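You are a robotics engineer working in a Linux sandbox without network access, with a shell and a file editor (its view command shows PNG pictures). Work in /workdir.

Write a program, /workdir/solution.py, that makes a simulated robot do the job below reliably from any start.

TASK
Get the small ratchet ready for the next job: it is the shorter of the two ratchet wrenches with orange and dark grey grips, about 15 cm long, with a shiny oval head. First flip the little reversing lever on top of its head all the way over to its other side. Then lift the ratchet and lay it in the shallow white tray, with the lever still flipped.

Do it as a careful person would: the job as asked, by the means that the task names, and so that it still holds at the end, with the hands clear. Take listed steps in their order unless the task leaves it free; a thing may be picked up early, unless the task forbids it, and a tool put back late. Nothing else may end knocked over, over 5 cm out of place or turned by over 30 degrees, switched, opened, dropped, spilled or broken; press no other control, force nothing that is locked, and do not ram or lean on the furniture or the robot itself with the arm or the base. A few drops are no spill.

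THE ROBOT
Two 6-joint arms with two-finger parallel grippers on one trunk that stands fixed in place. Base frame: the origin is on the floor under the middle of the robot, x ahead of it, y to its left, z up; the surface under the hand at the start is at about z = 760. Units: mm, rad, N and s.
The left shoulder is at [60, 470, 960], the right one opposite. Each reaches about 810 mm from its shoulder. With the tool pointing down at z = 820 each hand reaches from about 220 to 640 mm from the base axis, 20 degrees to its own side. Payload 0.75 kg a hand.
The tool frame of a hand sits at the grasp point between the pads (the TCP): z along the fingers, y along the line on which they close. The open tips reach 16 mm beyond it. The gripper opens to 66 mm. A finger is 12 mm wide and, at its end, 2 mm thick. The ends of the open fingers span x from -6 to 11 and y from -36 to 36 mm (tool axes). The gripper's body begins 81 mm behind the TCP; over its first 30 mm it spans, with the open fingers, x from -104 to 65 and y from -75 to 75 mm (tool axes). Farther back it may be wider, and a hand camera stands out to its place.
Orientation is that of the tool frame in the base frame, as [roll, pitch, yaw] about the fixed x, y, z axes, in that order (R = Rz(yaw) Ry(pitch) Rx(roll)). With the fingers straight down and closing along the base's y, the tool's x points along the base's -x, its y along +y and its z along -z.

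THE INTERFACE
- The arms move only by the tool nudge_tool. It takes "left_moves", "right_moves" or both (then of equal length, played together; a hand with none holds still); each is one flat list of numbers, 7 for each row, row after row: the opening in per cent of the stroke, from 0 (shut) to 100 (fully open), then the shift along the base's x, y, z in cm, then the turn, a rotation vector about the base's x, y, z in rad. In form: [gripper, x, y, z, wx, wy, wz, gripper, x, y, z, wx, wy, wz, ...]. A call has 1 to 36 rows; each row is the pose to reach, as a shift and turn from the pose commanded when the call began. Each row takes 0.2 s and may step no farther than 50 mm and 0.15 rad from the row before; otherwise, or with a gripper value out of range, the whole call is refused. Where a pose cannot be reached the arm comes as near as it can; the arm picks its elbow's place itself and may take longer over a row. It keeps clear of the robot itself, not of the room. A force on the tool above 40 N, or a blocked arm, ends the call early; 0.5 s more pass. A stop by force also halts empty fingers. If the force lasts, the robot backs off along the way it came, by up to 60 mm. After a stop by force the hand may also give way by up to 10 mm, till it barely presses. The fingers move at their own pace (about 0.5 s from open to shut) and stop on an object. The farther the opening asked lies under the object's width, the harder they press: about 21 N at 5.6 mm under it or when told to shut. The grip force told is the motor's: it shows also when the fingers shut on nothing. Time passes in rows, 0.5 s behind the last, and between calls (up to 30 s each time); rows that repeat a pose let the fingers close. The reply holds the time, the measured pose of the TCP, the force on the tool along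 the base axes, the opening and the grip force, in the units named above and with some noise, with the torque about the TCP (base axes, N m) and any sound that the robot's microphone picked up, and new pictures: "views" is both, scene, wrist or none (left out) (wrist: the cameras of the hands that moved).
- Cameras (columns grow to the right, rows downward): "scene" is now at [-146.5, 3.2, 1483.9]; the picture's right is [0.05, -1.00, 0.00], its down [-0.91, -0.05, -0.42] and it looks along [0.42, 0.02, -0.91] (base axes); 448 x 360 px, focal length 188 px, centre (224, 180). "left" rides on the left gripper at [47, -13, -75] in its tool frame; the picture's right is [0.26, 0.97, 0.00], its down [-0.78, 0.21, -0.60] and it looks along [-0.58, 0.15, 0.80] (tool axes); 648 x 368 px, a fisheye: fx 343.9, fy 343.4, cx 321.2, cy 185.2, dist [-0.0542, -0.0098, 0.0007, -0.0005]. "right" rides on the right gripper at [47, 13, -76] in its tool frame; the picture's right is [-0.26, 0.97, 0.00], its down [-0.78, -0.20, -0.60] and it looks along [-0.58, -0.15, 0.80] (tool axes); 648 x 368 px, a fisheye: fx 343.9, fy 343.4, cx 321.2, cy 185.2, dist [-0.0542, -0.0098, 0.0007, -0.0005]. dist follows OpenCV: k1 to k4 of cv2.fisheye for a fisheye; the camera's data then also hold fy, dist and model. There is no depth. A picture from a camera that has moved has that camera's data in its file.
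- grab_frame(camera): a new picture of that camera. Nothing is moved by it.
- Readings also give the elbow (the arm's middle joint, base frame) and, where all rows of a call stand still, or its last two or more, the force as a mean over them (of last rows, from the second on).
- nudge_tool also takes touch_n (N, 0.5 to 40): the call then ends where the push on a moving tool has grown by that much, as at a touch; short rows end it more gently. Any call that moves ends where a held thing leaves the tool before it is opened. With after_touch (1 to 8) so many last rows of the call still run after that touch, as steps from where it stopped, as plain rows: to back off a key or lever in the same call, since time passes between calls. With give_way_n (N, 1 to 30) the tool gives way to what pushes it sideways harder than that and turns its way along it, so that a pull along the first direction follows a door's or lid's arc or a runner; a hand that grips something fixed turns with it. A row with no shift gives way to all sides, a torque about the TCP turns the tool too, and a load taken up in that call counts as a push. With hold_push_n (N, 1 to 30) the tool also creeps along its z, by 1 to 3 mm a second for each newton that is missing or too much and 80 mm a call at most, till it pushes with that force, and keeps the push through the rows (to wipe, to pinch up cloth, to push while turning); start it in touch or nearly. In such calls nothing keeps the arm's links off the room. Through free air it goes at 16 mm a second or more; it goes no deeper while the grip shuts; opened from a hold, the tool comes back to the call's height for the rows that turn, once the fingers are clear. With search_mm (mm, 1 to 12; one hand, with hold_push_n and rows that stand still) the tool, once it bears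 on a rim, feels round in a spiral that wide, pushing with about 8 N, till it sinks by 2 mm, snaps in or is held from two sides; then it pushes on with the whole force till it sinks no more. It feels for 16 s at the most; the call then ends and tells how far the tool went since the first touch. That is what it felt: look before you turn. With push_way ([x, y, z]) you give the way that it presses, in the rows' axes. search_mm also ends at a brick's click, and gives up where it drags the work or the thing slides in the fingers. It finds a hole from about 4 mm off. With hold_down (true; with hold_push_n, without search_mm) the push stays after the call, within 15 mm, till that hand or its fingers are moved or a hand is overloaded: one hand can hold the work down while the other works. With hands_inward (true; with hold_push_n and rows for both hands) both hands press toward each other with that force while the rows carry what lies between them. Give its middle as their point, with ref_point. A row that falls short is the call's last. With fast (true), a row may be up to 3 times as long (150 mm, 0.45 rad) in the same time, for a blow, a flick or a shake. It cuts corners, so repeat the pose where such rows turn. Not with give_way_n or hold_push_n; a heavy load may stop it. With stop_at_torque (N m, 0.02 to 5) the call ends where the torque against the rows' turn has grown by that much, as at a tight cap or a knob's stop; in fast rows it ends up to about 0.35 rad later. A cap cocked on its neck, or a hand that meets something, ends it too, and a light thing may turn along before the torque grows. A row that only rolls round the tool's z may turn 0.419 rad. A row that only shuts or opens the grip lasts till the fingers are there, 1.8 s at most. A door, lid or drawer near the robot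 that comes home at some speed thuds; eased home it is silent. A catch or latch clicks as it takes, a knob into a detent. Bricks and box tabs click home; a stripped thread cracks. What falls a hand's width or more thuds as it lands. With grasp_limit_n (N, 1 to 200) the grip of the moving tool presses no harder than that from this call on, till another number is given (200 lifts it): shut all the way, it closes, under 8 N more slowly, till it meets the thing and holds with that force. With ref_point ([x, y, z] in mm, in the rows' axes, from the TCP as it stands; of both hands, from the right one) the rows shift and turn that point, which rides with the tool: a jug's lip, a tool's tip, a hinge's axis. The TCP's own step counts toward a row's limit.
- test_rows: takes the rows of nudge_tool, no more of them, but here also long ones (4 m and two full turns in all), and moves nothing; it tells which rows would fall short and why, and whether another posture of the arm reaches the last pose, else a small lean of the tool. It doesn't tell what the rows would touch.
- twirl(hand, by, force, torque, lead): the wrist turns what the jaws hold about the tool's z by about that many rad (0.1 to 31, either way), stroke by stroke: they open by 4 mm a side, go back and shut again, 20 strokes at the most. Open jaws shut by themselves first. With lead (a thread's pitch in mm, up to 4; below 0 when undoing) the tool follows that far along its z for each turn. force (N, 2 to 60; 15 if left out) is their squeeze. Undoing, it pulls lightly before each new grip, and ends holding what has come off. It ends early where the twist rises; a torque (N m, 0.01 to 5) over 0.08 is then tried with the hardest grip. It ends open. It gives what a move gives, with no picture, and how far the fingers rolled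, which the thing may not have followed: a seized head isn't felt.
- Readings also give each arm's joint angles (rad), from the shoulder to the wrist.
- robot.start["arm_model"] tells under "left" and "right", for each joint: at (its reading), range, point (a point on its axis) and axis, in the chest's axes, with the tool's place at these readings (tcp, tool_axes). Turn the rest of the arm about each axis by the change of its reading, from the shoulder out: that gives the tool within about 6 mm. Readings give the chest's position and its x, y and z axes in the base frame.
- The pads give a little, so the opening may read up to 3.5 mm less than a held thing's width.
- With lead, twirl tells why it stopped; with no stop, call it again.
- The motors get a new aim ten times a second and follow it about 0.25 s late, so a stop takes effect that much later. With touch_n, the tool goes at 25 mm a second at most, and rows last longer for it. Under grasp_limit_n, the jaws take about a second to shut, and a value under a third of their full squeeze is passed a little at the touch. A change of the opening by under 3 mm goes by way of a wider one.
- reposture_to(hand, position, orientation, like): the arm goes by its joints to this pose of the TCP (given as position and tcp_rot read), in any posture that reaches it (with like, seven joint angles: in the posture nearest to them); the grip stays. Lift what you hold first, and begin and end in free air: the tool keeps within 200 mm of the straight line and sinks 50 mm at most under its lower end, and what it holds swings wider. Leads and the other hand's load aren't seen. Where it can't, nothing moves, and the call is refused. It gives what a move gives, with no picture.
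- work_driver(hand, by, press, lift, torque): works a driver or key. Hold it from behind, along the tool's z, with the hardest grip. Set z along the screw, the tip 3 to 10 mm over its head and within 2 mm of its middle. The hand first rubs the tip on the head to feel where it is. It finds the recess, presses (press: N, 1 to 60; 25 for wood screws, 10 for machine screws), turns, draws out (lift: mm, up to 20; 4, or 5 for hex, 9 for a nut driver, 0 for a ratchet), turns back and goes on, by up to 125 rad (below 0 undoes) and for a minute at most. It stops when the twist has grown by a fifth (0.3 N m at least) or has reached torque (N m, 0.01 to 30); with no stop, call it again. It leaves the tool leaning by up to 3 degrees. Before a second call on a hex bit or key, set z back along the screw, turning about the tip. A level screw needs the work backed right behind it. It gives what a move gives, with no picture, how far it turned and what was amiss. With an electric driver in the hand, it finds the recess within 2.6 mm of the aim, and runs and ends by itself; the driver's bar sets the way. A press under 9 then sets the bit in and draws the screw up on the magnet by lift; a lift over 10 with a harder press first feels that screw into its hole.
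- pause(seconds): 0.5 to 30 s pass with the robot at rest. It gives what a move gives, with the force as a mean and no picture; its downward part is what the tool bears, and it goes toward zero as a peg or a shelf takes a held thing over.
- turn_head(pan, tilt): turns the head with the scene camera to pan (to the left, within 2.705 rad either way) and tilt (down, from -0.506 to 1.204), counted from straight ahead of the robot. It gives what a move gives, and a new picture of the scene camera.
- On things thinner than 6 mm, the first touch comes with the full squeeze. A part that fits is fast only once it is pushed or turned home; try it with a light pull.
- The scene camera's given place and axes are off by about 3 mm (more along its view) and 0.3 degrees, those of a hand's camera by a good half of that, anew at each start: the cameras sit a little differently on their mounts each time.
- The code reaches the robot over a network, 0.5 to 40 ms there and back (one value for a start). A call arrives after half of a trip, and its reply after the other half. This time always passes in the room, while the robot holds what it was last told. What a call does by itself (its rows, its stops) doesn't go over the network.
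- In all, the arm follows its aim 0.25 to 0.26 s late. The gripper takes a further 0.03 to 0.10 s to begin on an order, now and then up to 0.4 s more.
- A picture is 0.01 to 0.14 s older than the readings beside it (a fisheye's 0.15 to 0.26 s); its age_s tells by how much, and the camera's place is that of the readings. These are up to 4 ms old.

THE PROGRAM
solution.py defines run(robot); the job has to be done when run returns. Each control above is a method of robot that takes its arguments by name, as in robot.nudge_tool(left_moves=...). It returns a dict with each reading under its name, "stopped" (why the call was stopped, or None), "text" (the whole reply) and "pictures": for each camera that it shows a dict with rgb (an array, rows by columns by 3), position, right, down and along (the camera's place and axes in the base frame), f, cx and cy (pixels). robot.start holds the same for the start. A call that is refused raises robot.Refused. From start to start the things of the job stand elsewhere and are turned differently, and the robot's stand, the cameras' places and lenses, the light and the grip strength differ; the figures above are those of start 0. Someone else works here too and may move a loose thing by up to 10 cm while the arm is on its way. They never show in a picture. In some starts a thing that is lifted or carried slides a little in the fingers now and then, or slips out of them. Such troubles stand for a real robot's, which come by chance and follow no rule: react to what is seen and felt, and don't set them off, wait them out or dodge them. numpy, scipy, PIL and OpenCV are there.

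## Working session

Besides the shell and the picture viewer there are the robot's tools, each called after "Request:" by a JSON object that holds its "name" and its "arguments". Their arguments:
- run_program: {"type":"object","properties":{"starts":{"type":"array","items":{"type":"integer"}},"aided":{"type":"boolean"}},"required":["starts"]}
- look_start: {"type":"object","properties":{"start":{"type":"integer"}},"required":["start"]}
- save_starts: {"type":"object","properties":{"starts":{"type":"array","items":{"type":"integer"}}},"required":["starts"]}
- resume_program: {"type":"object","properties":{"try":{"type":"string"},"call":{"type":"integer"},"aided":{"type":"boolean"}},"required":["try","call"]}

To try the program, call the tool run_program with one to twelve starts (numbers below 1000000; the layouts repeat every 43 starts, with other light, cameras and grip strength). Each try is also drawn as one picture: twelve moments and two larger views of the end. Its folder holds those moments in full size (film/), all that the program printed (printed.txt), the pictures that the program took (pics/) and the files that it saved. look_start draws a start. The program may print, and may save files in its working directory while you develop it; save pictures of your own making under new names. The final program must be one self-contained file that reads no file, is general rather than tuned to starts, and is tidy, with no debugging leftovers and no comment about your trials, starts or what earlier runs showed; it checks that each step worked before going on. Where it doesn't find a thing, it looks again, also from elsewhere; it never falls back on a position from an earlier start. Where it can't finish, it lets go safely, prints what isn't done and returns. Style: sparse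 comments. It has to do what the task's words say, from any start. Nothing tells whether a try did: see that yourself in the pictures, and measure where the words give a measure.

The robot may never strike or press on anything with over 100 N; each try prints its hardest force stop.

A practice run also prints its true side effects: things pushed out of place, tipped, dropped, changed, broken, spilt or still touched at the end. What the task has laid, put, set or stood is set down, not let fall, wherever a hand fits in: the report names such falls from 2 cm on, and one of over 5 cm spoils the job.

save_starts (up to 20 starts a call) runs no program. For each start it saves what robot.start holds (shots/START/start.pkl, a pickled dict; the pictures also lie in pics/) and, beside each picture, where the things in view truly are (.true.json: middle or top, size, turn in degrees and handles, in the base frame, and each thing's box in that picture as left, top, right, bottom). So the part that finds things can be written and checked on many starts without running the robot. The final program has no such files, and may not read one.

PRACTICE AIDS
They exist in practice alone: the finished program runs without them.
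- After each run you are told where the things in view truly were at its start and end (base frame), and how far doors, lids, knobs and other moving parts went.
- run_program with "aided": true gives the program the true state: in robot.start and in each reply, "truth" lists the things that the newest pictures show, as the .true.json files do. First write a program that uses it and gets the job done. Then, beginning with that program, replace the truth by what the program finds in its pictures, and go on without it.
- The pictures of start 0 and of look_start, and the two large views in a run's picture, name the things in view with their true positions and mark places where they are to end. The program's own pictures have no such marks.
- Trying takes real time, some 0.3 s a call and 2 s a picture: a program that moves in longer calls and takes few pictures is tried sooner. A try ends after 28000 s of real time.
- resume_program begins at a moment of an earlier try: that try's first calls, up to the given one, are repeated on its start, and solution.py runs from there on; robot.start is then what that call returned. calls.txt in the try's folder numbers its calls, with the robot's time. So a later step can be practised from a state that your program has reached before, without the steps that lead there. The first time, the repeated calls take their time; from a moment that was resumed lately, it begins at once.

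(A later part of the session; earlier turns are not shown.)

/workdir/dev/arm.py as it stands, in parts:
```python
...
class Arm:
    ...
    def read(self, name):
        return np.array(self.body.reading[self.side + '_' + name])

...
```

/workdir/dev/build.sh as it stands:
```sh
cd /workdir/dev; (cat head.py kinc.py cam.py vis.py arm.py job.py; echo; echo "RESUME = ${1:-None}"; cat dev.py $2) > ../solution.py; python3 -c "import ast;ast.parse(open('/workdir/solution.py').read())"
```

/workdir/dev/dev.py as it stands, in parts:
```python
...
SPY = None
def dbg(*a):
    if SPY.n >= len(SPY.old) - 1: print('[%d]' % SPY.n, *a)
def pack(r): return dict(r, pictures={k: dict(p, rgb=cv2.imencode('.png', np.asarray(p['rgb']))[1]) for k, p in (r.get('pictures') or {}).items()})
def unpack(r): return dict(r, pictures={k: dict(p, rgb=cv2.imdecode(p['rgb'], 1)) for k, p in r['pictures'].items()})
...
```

Request:
{"name": "run_program", "arguments": {"starts": [35,22,4,19], "aided": true}}

```text
start 35: the program ran to its end; ended at 107 s after 83 calls; force stops 0; side effects: none; picture: runs/022_start35/film.png
truly, at the start (base frame, mm): small ratchet middle [333.0, 104.0, 771.0], turned 170.0 degrees; spares tray top [355.0, -21.0, 763.0], turned 10.0 degrees; spares tray middle [355.0, -21.0, 771.0], turned 10.0 degrees; star bit socket middle [389.0, 83.0, 791.0], turned 170.0 degrees; spinner handle middle [585.0, 306.0, 772.0], turned 100.0 degrees; small ratchet drive middle [390.0, 90.0, 779.0], turned to 0.0 degrees (shut 0.0, open 360.0); long spline bit middle [568.0, 129.0, 774.0], turned -102.0 degrees; worn sealing ring middle [592.0, 372.0, 769.0], turned -90.0 degrees; long spline bit middle [583.0, 125.0, 774.0], turned -102.0 degrees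; reducer cover middle [596.0, 371.0, 766.0], turned -90.0 degrees; long hex bit middle [598.0, 123.0, 774.0], turned -102.0 degrees; big ratchet middle [663.0, 206.0, 778.0], turned 177.0 degrees; long hex bit middle [614.0, 119.0, 774.0], turned -102.0 degrees; bit case catch middle [606.0, -55.0, 785.0], turned to -0.0 degrees (shut 0.0, open 25.0); small socket middle [667.0, 319.0, 766.0], turned 100.0 degrees; reducer body middle [597.0, 462.0, 783.0], turned -90.0 degrees
truly, at the end (base frame, mm): small ratchet reverse lever middle [308.0, -44.0, 769.0], turned to 25.0 degrees (shut -25.0, open 25.0); small ratchet middle [350.0, -31.0, 775.0], turned 11.0 degrees; spares tray top [353.0, -14.0, 763.0], turned 9.0 degrees; loose bolt middle [537.0, -387.0, 768.0], turned 68.0 degrees; loose bolt middle [531.0, -412.0, 768.0], turned -21.0 degrees; spinner handle middle [585.0, 306.0, 772.0], turned 100.0 degrees; loose bolt middle [562.0, -423.0, 768.0], turned 13.0 degrees; loose bolt middle [533.0, -479.0, 768.0], turned -33.0 degrees; loose bolt middle [556.0, -451.0, 768.0], turned 111.0 degrees; bolt tray middle [560.0, -430.0, 770.0], turned -88.0 degrees; loose bolt middle [586.0, -388.0, 768.0], turned -86.0 degrees; worn sealing ring middle [592.0, 372.0, 769.0], turned -90.0 degrees; reducer cover middle [596.0, 371.0, 766.0], turned -90.0 degrees; loose bolt middle [584.0, -441.0, 768.0], turned -37.0 degrees; loose bolt middle [584.0, -481.0, 768.0], turned 115.0 degrees; small ratchet drive middle [291.0, -37.0, 783.0], turned to 0.0 degrees (shut 0.0, open 360.0)
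truly, parts that move: small ratchet drive turns from 0 (shut) to 360 (open) degrees: 0 at the start, 0 to 0 on the way, 0 at the end; bit case catch turns from 0 (shut) to 25 (open) degrees: -0 at the start, -0 to -0 on the way, -0 at the end; bit case lid turns from 0 (shut) to 180 (open) degrees: 180 at the start, 180 to 180 on the way, 180 at the end; small ratchet reverse lever turns from -25 (shut) to 25 (open) degrees: -25 at the start, -25 to 25 on the way, 25 at the end; small ratchet release button slides from 0 (shut) to 3 (open) mm: -0 at the start, -0 to -0 on the way, -0 at the end
er None
[17] near 0.98 left shank in tool [-22.2   1.8  36.6] X [57.3  0.1 -0.1] roll -24 at [344.7  98.6 770.4] true [333.0, 104.0, 771.0] lever None
[19] touch True left 2.3 [-0.5  1.5  0.1]
[19] miss [1.3 2.5 0. ]
[20] width 10.3
[23] held 0.98 left shank in tool [ 1.1 -0.   6.8] X [57.2  0.9  2.4] roll -34 at [344.2  96.5 828.6] true [332.0, 101.0, 829.0] lever None
[23] stage ease 0.53
[28] held 0.99 left shank in tool [ 2.9 -0.1  5.2] X [57.1  1.   4.4] roll 140 at [340.4   1.1 906. ] true [336.0, 2.0, 892.0] lever None
[31] plate 0.95 angle -22 corner [-49.8 -24.2  69.5] tilt [18.5  3.7] w 35.9 lever -25.0 at [338.9  -3.6 939.4]
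[33] plate 0.98 angle -20 corner [-25.5 -21.4  44.1] tilt [18.1  0.3] w 35.9 lever -25.0 at [337.7  -2.  939.3]
[36] plate 0.96 angle -20 corner [ -3.3 -18.2  23.9] tilt [19.1 -0.3] w 35.9 lever -25.0 at [336.8  -1.2 939.6]
[38] plate 0.98 angle -22 corner [ 4.  -9.7 12.7] tilt [18.9  0.3] w 35.9 lever -25.0 at [336.3  -0.7 940.2]
[43] plate 0.98 angle -22 corner [ 6.9 -8.8  5.6] tilt [18.   0.2] w 35.9 lever -25.0 at [336.2  -0.7 940.6]
[48] plate 0.96 angle -22 corner [ 6.5 -9.1 -1.2] tilt [17.4 -1. ] w 35.9 lever -25.0 at [336.1  -0.5 941.6]
[50]    > heard: click
[51] plate 0.96 angle 22 corner [ 7.9  0.6 -0.4] tilt [19.   2.4] w 8.2 lever 24.9 at [333.3  -2.6 941.7]
[56] plate 0.95 angle 25 corner [ 6.   0.3 -0.4] tilt [17.7  4. ] w 8.5 lever 25.0 at [331.2  -3.5 942.5]
[59] plate 0.97 angle 20 corner [ 6.  -7.7 19.9] tilt [19.3  2. ] w 36.4 lever 25.0 at [333.5  -2.8 943.1]
[59] pushed ['click'] False out -0.2 over -0.4 angle 20
[63] tray match 1.68
[63] tray [350.5 -19.3 782. ] yaw 9.3 true [[355.0, -21.0, 771.0]]
[65] held 0.99 left shank in tool [ 2.5 -0.6  3.2] X [56.9  1.7  6.8] roll -52 at [338.3 -30.4 865. ] true [352.0, -26.0, 864.0] lever 25.0
[69] touch True left 7.6 [-2.5  4.2 -0.4]
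[70] touch True left 7.7 [ 0.1  0.5 -1.1]
[71] touch True left 7.7 [-0.6  2.4 -1.3]
[71] down left shank in tool [ 2.5 -0.6  3.2] X [56.9  1.7  6.8] roll -55 at [337.7 -35.  781.7] true [352.0, -26.0, 864.0] lever 25.0
[79] tray match 1.64
[79] tray [348.7 -10.  782. ] yaw 10.0 true []
[79] places 208.0 [374.2 -29.1 781.5] [375.  -22.2 777. ] [377.5 -21.7 777. ]
[81]   spot [370.4 -23.5 777. ] overlap 1.00 height 7 pitch -0.03 seen 1.00
[81]   spot [370.4 -23.5 777. ] overlap 0.66 height 1 pitch -0.06 seen 1.00
[81] tray match 1.51
[81] in tray False [-69.1 -17.8 -13.7  74.6  -9.7 -18.4] roll -30
end t 107.4 calls 83 pictures 23

start 22: the program ran to its end; ended at 150 s after 113 calls; force stops 0; side effects: none; picture: runs/022_start22/film.png
truly, at the start (base frame, mm): small ratchet middle [491.0, 37.0, 771.0], turned -147.0 degrees; spares tray top [304.0, -115.0, 763.0], turned 86.0 degrees; spares tray middle [304.0, -115.0, 771.0], turned 86.0 degrees; long spline bit middle [618.0, 178.0, 774.0], turned -102.0 degrees; long spline bit middle [633.0, 175.0, 774.0], turned -102.0 degrees; long hex bit middle [648.0, 173.0, 774.0], turned -102.0 degrees; spinner handle middle [635.0, 356.0, 772.0], turned 100.0 degrees; long hex bit middle [664.0, 169.0, 774.0], turned -102.0 degrees; long star bit middle [701.0, 161.0, 774.0], turned -102.0 degrees; bit case catch middle [656.0, -5.0, 785.0], turned to -0.0 degrees (shut 0.0, open 25.0); big ratchet middle [713.0, 256.0, 778.0], turned 177.0 degrees; bit case lid middle [682.0, 52.0, 772.0], turned to 180.0 degrees (shut 0.0, open 180.0); bit case middle [707.0, 166.0, 770.0], turned -102.0 degrees; long star bit middle [718.0, 158.0, 774.0], turned -102.0 degrees; short hex bit middle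 [731.0, 131.0, 774.0], turned -102.0 degrees; worn sealing ring middle [642.0, 422.0, 769.0], turned -90.0 degrees
truly, at the end (base frame, mm): small ratchet reverse lever middle [288.0, -70.0, 769.0], turned to 25.0 degrees (shut -25.0, open 25.0); small ratchet middle [288.0, -114.0, 775.0], turned -96.0 degrees; spares tray top [304.0, -115.0, 763.0], turned 86.0 degrees; spares tray middle [304.0, -115.0, 771.0], turned 86.0 degrees; loose bolt middle [580.0, -363.0, 768.0], turned -21.0 degrees; star bit socket middle [308.0, -57.0, 794.0], turned -96.0 degrees; loose bolt middle [587.0, -337.0, 768.0], turned 68.0 degrees; small ratchet drive middle [300.0, -56.0, 783.0], turned to 0.0 degrees (shut 0.0, open 360.0); loose bolt middle [583.0, -429.0, 768.0], turned -33.0 degrees; small ratchet release button middle [290.0, -54.0, 770.0], slid to -0.0 (shut 0.0, open 3.0); loose bolt middle [606.0, -402.0, 768.0], turned 111.0 degrees; bolt tray middle [610.0, -380.0, 770.0], turned -88.0 degrees; spinner handle middle [635.0, 356.0, 772.0], turned 100.0 degrees; loose bolt middle [636.0, -338.0, 768.0], turned -86.0 degrees; reducer cover middle [646.0, 421.0, 766.0], turned -90.0 degrees; reducer body middle [647.0, 512.0, 783.0], turned -90.0 degrees
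truly, parts that move: bit case catch turns from 0 (shut) to 25 (open) degrees: -0 at the start, -0 to -0 on the way, -0 at the end; bit case lid turns from 0 (shut) to 180 (open) degrees: 180 at the start, 180 to 180 on the way, 180 at the end; small ratchet drive turns from 0 (shut) to 360 (open) degrees: 0 at the start, 0 to 0 on the way, 0 at the end; small ratchet reverse lever turns from -25 (shut) to 25 (open) degrees: -25 at the start, -25 to 25 on the way, 25 at the end; small ratchet release button slides from 0 (shut) to 3 (open) mm: -0 at the start, -0 to -0 on the way, -0 at the end
iss [0.7 0.8 0.1]
[44] width 11.1
[47] held 0.97 right shank in tool [3.  0.1 8.3] X [57.3  0.7  0.6] roll -52 at [388.1  47.  828. ] true [378.0, 47.0, 831.0] lever None
[47] stage ease 0.44
[51] held 0.98 right shank in tool [ 3.1 -1.2 11.5] X [57.2  2.5 -1.3] roll -108 at [358.    3.3 911. ] true [359.0, -2.0, 926.0] lever None
[55] plate 0.95 angle -22 corner [-37.5  -3.4  78.3] tilt [14.6 -1. ] w 35.8 lever -25.0 at [399.1   1.  917. ]
[57] plate 0.98 angle -25 corner [-28.2 -14.8  43.2] tilt [17.5 -1.3] w 35.8 lever -25.0 at [398.2  -1.  918.9]
[60] plate 0.96 angle -25 corner [-4.8 -8.8 19.4] tilt [19.2  0. ] w 35.8 lever -25.0 at [398.2  -1.1 920.5]
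[63] plate 0.95 angle -22 corner [  4.9 -10.2  13.8] tilt [19.1  0.9] w 35.8 lever -25.0 at [397.6  -1.3 921. ]
[68] plate 0.91 angle -22 corner [ 5.8 -8.1  5. ] tilt [17.9  1.8] w 35.8 lever -25.0 at [397.7  -1.5 922.2]
[73] plate 0.92 angle -20 corner [ 4.8 -8.4 -1.9] tilt [16.7  2.5] w 35.8 lever -25.0 at [397.7  -1.5 923.2]
[78] plate 0.91 angle -20 corner [ 5.6 -8.8 -0.7] tilt [17.   2.1] w 35.8 lever -25.0 at [397.7  -1.5 923.8]
[81] plate 0.91 angle -2 corner [ 4.9 -1.8 -0.8] tilt [18.5  3.9] w 10.7 lever 4.5 at [397.6   0.5 921.6]
[84]    > heard: click
[86] plate 0.90 angle 22 corner [ 6.3  0.8 -0.5] tilt [19.9  5.5] w 10.7 lever 25.0 at [397.8   0.6 921.8]
[91] plate 0.93 angle 20 corner [ 6.3  1.4 -0.4] tilt [20.8  8.3] w 10.9 lever 25.0 at [398.4   1.9 919.9]
[94] plate 0.97 angle 22 corner [ -9.3 -13.8  21.4] tilt [20.3  1.5] w 35.8 lever 25.0 at [396.9   3.  919.5]
[94] pushed ['click'] False out -1.1 over -0.6 angle 22
[99] tray match 1.63
[99] tray [ 304.5 -113.9  782. ] yaw 86.3 true [[304.0, -115.0, 771.0]]
[101] held 1.00 right shank in tool [ 3.  -0.7 13.2] X [57.1  0.9 -4.9] roll -55 at [292.5 -97.8 863.1] true [290.0, -116.0, 869.0] lever 25.0
[103] touch True left -4.3 [-0.6 -0.5 -1.1]
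[103] down right shank in tool [ 3.  -0.7 13.2] X [57.1  0.9 -4.9] roll -55 at [293.3 -95.8 769.7] true [290.0, -116.0, 869.0] lever 25.0
[110] tray match 1.51
[110] tray [ 304.3 -113.7  782. ] yaw 86.3 true [[304.0, -115.0, 771.0]]
[110] places 238.0 [ 290.9 -132.7  769.5] [ 286.6 -127.4  777. ] [ 288.7 -125.3  777. ]
[112]   spot [ 304.2 -133.9  777. ] overlap 1.00 height -2 pitch -0.05 seen 1.00
[112]   spot [ 304.2 -133.9  777. ] overlap 0.67 height -19 pitch 0.02 seen 1.00
[112] tray match 1.14
[112] in tray False [ 73.1   9.8 -14.3 -70.2  -1.4 -21.8] roll -32
end t 149.8 calls 113 pictures 29

start 4: the program ran to its end; ended at 144 s after 104 calls; force stops 0; side effects: none; picture: runs/022_start4/film.png
truly, at the start (base frame, mm): small ratchet middle [490.0, 62.0, 771.0], turned -27.0 degrees; spares tray top [428.0, -201.0, 763.0], turned 155.0 degrees; spares tray middle [428.0, -201.0, 771.0], turned 155.0 degrees; star bit socket middle [442.0, 99.0, 791.0], turned -27.0 degrees; small ratchet drive middle [439.0, 93.0, 779.0], turned to 0.0 degrees (shut 0.0, open 360.0); bit case catch middle [656.0, -105.0, 785.0], turned to -0.0 degrees (shut 0.0, open 25.0); long spline bit middle [618.0, 78.0, 774.0], turned -102.0 degrees; spinner handle middle [635.0, 256.0, 772.0], turned 100.0 degrees; bit case lid middle [682.0, -48.0, 772.0], turned to 180.0 degrees (shut 0.0, open 180.0); long spline bit middle [633.0, 75.0, 774.0], turned -102.0 degrees; long hex bit middle [648.0, 73.0, 774.0], turned -102.0 degrees; long hex bit middle [664.0, 69.0, 774.0], turned -102.0 degrees; bolt tray middle [610.0, -480.0, 770.0], turned -88.0 degrees; worn sealing ring middle [642.0, 322.0, 769.0], turned -90.0 degrees
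truly, at the end (base frame, mm): small ratchet reverse lever middle [474.0, -204.0, 770.0], turned to 25.0 degrees (shut -25.0, open 25.0); small ratchet middle [433.0, -191.0, 775.0], turned 155.0 degrees; spares tray top [428.0, -204.0, 763.0], turned 155.0 degrees; star bit socket middle [479.0, -230.0, 793.0], turned 155.0 degrees; spares tray middle [428.0, -204.0, 771.0], turned 155.0 degrees; small ratchet release button middle [488.0, -211.0, 772.0], slid to -0.0 (shut 0.0, open 3.0); loose bolt middle [587.0, -437.0, 768.0], turned 68.0 degrees; loose bolt middle [580.0, -463.0, 768.0], turned -21.0 degrees; spinner handle middle [635.0, 256.0, 772.0], turned 100.0 degrees; bolt tray middle [610.0, -480.0, 770.0], turned -88.0 degrees; loose bolt middle [583.0, -529.0, 768.0], turned -33.0 degrees; reducer cover middle [646.0, 321.0, 766.0], turned -90.0 degrees; reducer body middle [647.0, 412.0, 783.0], turned -90.0 degrees
truly, parts that move: small ratchet drive turns from 0 (shut) to 360 (open) degrees: 0 at the start, 0 to 0 on the way, -0 at the end; bit case catch turns from 0 (shut) to 25 (open) degrees: -0 at the start, -0 to -0 on the way, -0 at the end; bit case lid turns from 0 (shut) to 180 (open) degrees: 180 at the start, 180 to 180 on the way, 180 at the end; small ratchet reverse lever turns from -25 (shut) to 25 (open) degrees: -25 at the start, -25 to 25 on the way, 25 at the end; small ratchet release button slides from 0 (shut) to 3 (open) mm: -0 at the start, -0 to -0 on the way, -0 at the end; vent valve turns from 0 (shut) to 90 (open) degrees: 0 at the start, 0 to 0 on the way, 0 at the end
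 1.00
[40] mid right shank in tool [-51.7   0.4  67.2] X [57.3  0.4  0.8] roll -26 at [347.   -8.8 775.4] true [363.0, -20.0, 771.0] lever None
[43] near 0.97 right shank in tool [-19.8  -1.6  33.6] X [57.3  0.9  1.9] roll -27 at [348.   -9.2 772.4] true [363.0, -20.0, 771.0] lever None
[46] touch True left 1.3 [ 1.7  2.9 -0.3]
[46] miss [ 0.7 -1.5  0. ]
[47] width 11.1
[50] held 0.97 right shank in tool [ 2.8 -1.1  7.2] X [57.2  1.6  2.1] roll -30 at [349.5 -10.  827.5] true [363.0, -20.0, 826.0] lever None
[50] stage ease 0.55
[56] held 0.98 right shank in tool [ 2. -2. 11.] X [57.2  2.4  0.8] roll -102 at [362.9   1.8 906.7] true [335.0, 6.0, 902.0] lever None
[60] plate 0.95 angle -18 corner [-54.1 -11.5  54.9] tilt [20.9  4.1] w 35.7 lever -25.0 at [388.9  16.9 925. ]
[63] plate 0.98 angle -25 corner [-28.4 -19.2  40.2] tilt [18.7  0.8] w 35.7 lever -25.0 at [388.8  17.7 922.6]
[66] plate 0.97 angle -25 corner [ -4.9 -25.2  22.6] tilt [19.1 -0.4] w 35.7 lever -25.0 at [388.8  17.9 920.4]
[69] plate 0.95 angle -20 corner [  6.2 -11.1  13.4] tilt [18.3  0.5] w 35.7 lever -25.0 at [389.9  17.9 918.1]
[74] plate 0.92 angle -22 corner [  6.5 -10.3   6. ] tilt [16.7  0.7] w 35.7 lever -25.0 at [389.7  17.7 918. ]
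[79] plate 0.92 angle -28 corner [ 5.8 -9.1 -1.4] tilt [16.2  2. ] w 35.7 lever -25.0 at [390.   17.7 917.4]
[80]    > heard: click
[82] plate 0.93 angle 18 corner [ 6.8  0.9 -1.3] tilt [18.7  7.8] w 10.2 lever 25.0 at [390.6  18.5 913.7]
[85] plate 0.96 angle 20 corner [-2.3 -9.3 22.2] tilt [19.7  4.2] w 36.1 lever 25.0 at [391.6  18.8 915.1]
[85] pushed ['click'] False out -0.7 over -1.6 angle 20
[90] tray match 1.79
[90] tray [ 431.1 -203.7  782. ] yaw 154.5 true [[428.0, -201.0, 771.0]]
[92] held 0.98 right shank in tool [ 1.9 -1.3 10.1] X [57.3  1.2 -0.2] roll -48 at [ 451.5 -197.1  868.3] true [435.0, -190.0, 867.0] lever 25.0
[94] touch True left 1.6 [-1.3  1.2 -1.8]
[94] down right shank in tool [ 1.9 -1.3 10.1] X [57.3  1.2 -0.2] roll -48 at [ 452.5 -196.3  775.7] true [435.0, -190.0, 867.0] lever 25.0
[101] tray match 1.70
[101] tray [ 431.4 -206.6  782. ] yaw 154.6 true [[428.0, -204.0, 771.0]]
[101] places 241.0 [ 419.2 -180.   775.5] [ 418.4 -187.7  777. ]
[103]   spot [ 402.5 -167.4  777. ] overlap 1.00 height 5 pitch 0.02 seen 1.00
[103]   spot [ 402.5 -167.4  777. ] overlap 0.80 height -13 pitch -0.01 seen 1.00
[103] tray match 1.70
[103] in tray False [-72.  -18.4 -11.4  71.9 -14.1  -9.4] roll -47
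end t 144.3 calls 104 pictures 26

start 19: the program ran to its end; ended at 130 s after 95 calls; force stops 0; side effects: none; picture: runs/022_start19/film.png
truly, at the start (base frame, mm): small ratchet middle [367.0, 158.0, 771.0], turned -92.0 degrees; spares tray top [479.0, -171.0, 763.0], turned 152.0 degrees; star bit socket middle [379.0, 216.0, 791.0], turned -92.0 degrees; small ratchet drive middle [373.0, 217.0, 779.0], turned to 0.0 degrees (shut 0.0, open 360.0); spares tray middle [479.0, -171.0, 771.0], turned 152.0 degrees; long spline bit middle [668.0, 229.0, 774.0], turned -102.0 degrees; long spline bit middle [683.0, 225.0, 774.0], turned -102.0 degrees; spinner handle middle [685.0, 406.0, 772.0], turned 100.0 degrees; long hex bit middle [698.0, 223.0, 774.0], turned -102.0 degrees; long hex bit middle [714.0, 219.0, 774.0], turned -102.0 degrees; big ratchet middle [763.0, 306.0, 778.0], turned 177.0 degrees; long star bit middle [751.0, 211.0, 774.0], turned -102.0 degrees; bit case middle [756.0, 216.0, 770.0], turned -102.0 degrees; long star bit middle [768.0, 208.0, 774.0], turned -102.0 degrees; worn sealing ring middle [692.0, 472.0, 769.0], turned -90.0 degrees; bit case lid middle [732.0, 102.0, 772.0], turned to 180.0 degrees (shut 0.0, open 180.0)
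truly, at the end (base frame, mm): small ratchet reverse lever middle [524.0, -182.0, 769.0], turned to 25.0 degrees (shut -25.0, open 25.0); small ratchet middle [485.0, -162.0, 775.0], turned 146.0 degrees; spares tray top [475.0, -177.0, 763.0], turned 152.0 degrees; star bit socket middle [526.0, -206.0, 794.0], turned 146.0 degrees; spares tray middle [475.0, -177.0, 771.0], turned 152.0 degrees; small ratchet release button middle [537.0, -191.0, 770.0], slid to -0.0 (shut 0.0, open 3.0); loose bolt middle [631.0, -312.0, 768.0], turned -21.0 degrees; loose bolt middle [633.0, -379.0, 768.0], turned -33.0 degrees; loose bolt middle [637.0, -287.0, 768.0], turned 68.0 degrees; loose bolt middle [656.0, -351.0, 768.0], turned 111.0 degrees; bolt tray middle [660.0, -330.0, 770.0], turned -88.0 degrees; loose bolt middle [662.0, -323.0, 768.0], turned 13.0 degrees; spinner handle middle [685.0, 406.0, 772.0], turned 100.0 degrees; loose bolt middle [684.0, -381.0, 768.0], turned 115.0 degrees; loose bolt middle [684.0, -341.0, 768.0], turned -37.0 degrees; loose bolt middle [686.0, -288.0, 768.0], turned -86.0 degrees
truly, parts that move: small ratchet drive turns from 0 (shut) to 360 (open) degrees: 0 at the start, 0 to 0 on the way, -0 at the end; bit case lid turns from 0 (shut) to 180 (open) degrees: 180 at the start, 180 to 180 on the way, 180 at the end; bit case catch turns from 0 (shut) to 25 (open) degrees: -0 at the start, -0 to -0 on the way, -0 at the end; small ratchet reverse lever turns from -25 (shut) to 25 (open) degrees: -25 at the start, -25 to 25 on the way, 25 at the end; small ratchet release button slides from 0 (shut) to 3 (open) mm: -0 at the start, -0 to -0 on the way, -0 at the end; test pump slides from 0 (shut) to 55 (open) mm: -0 at the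 start, -0 to -0 on the way, -0 at the end
ht shank in tool [-70.7  -7.4  65.6] X [57.3  0.8  1.8] roll -31 at [343.2 -10.3 769.9] true [346.0, -20.0, 771.0] lever None
[39] near 1.00 right shank in tool [-17.8  -2.9  33.6] X [57.3  0.3  2.1] roll -31 at [346.3 -11.1 771.7] true [346.0, -20.0, 771.0] lever None
[41] touch True left 1.8 [ -9.2 -14.5   0.5]
[41] miss [-1.3 -1.   0. ]
[42] width 10.7
[45] held 1.00 right shank in tool [-2.1 -0.2  6.4] X [57.3 -0.2  0.9] roll -34 at [346.4  -8.1 828.2] true [344.0, -17.0, 827.0] lever None
[45] stage ease 0.49
[50] held 0.97 right shank in tool [-3.5 -1.   6.8] X [57.3 -0.6 -0. ] roll -99 at [401.9   0.4 914.6] true [388.0, -8.0, 914.0] lever None
[54] plate 0.97 angle -22 corner [-49.3 -21.7  74.8] tilt [16.   2.1] w 35.5 lever -25.0 at [428.6  15.3 908.8]
[56] plate 0.98 angle -25 corner [-27.9 -17.   42.4] tilt [17.6  0.8] w 35.5 lever -25.0 at [428.1  14.6 909.6]
[58] plate 0.98 angle -25 corner [ -5.6 -17.1  23.1] tilt [19.3 -0.3] w 35.5 lever -25.0 at [427.6  14.2 910.4]
[61] plate 0.96 angle -22 corner [ 4.9 -9.  12.2] tilt [18.7  0.4] w 35.5 lever -25.0 at [426.9  14.  910.3]
[66] plate 0.97 angle -25 corner [ 4.6 -8.6  6.4] tilt [16.8  0.1] w 35.5 lever -25.0 at [426.7  13.2 910.4]
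[70] plate 0.96 angle -28 corner [ 5.6 -8.8 -1.4] tilt [15.1 -0.4] w 35.5 lever -25.0 at [426.7  13.5 910.8]
[71]    > heard: click
[73] plate 0.95 angle 15 corner [ 6.9  0.8 -1.4] tilt [16.4  2.5] w 10.6 lever 25.0 at [426.3  13.5 908.4]
[76] plate 0.97 angle 18 corner [ -7.1 -10.2  21.6] tilt [18.9  2.3] w 36.4 lever 25.0 at [426.4  14.2 908.6]
[76] pushed ['click'] False out -0.6 over -1.5 angle 18
[81] tray match 1.73
[81] tray [ 479.9 -174.4  782. ] yaw 151.2 true [[479.0, -171.0, 771.0]]
[83] held 0.98 right shank in tool [-3.1  0.4  4.5] X [57.3 -1.9 -0.1] roll -56 at [ 496.8 -170.4  870.6] true [482.0, -160.0, 875.0] lever 25.0
[85] touch True left 1.2 [ 0.2  0.3 -0.5]
[85] down right shank in tool [-3.1  0.4  4.5] X [57.3 -1.9 -0.1] roll -55 at [ 500.3 -170.5  775.2] true [482.0, -160.0, 875.0] lever 25.0
[92] tray match 1.56
[92] tray [ 476.2 -179.8  782. ] yaw 151.5 true [[475.0, -177.0, 771.0]]
[92] places 286.0 [ 468.  -152.4  775.3] [ 473.4 -156.8  777. ] [ 468.8 -152.6  777. ]
[94]   spot [ 455.7 -158.2  777. ] overlap 0.98 height 4 pitch 0.03 seen 1.00
[94]   spot [ 455.7 -158.2  777. ] overlap 0.83 height -11 pitch -0.04 seen 1.00
[94] tray match 1.61
[94] in tray False [-73.2 -14.8  -9.1  70.4 -23.8  -5. ] roll -32
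end t 130.3 calls 95 pictures 26
```

View /workdir/runs/022_start35/film.png

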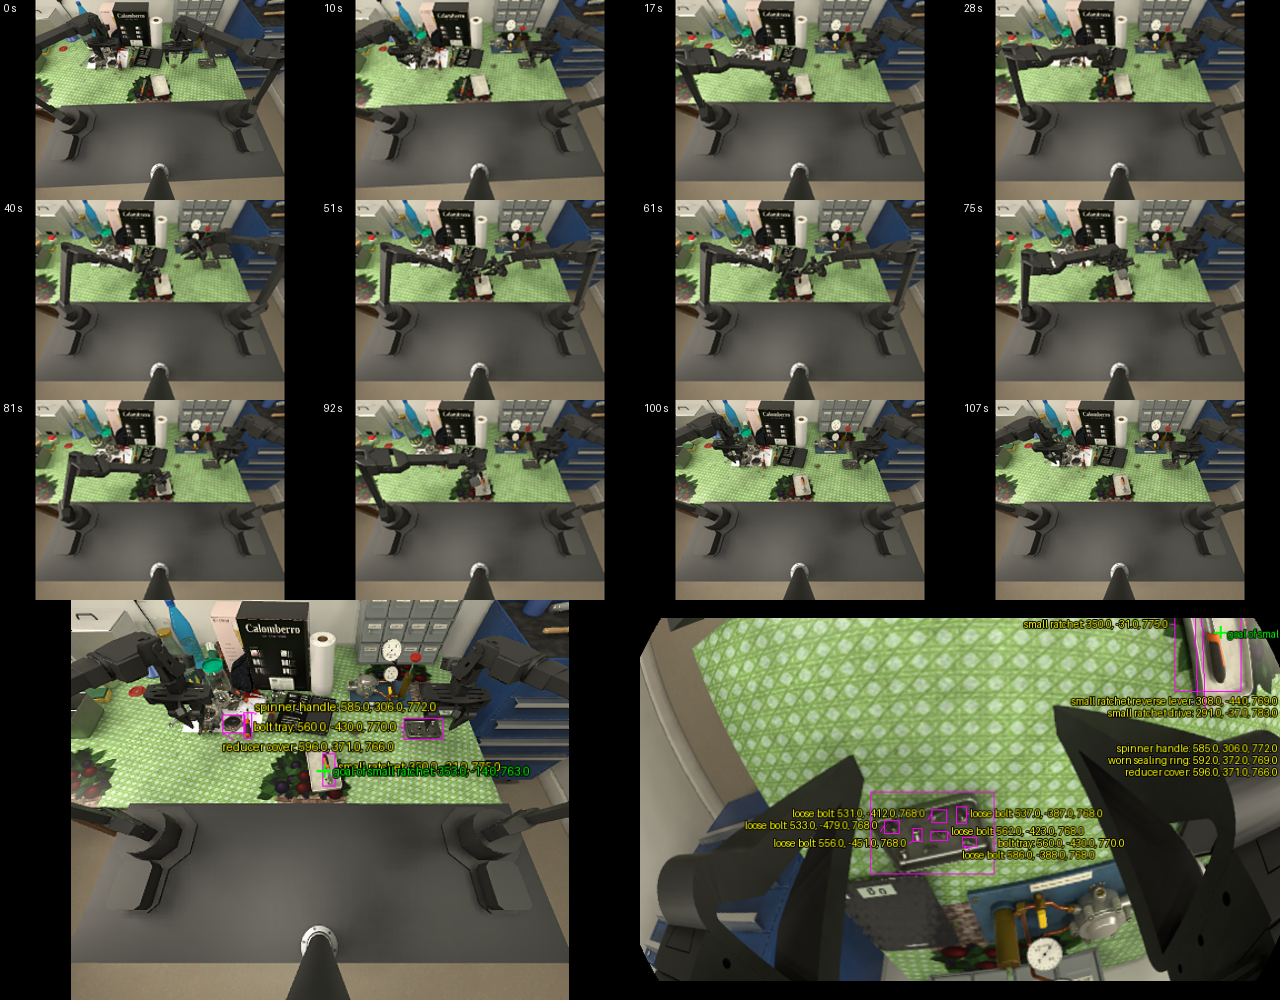

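```bash
cd /workdir/dev; python3 - <<'E'
s=open('dev.py').read()
s=s.replace("""    if SPY.n >= len(SPY.old) - 1: print('[%d]' % SPY.n, *a)
""","""    if SPY.n >= len(SPY.old) - 1: OUT('[%d]' % SPY.n, *a, file=DBG, flush=True)
OUT, DBG = print, open('dbg.txt', 'w')
def print(*a):
    OUT('[%d]' % SPY.n, *a); dbg(*a)
""")
open('dev.py','w').write(s)
E
sh build.sh
cat > sum.sh <<'E'
for d in /workdir/runs/$1_*; do echo "== $(basename $d)"; grep -E 'Trouble|STOP|pushed|in tray|Not done|Traceback|end t|> .*(thud|short|reach)' $d/dbg.txt | cut -c1-170; done
E
```

```text
(no output)
```

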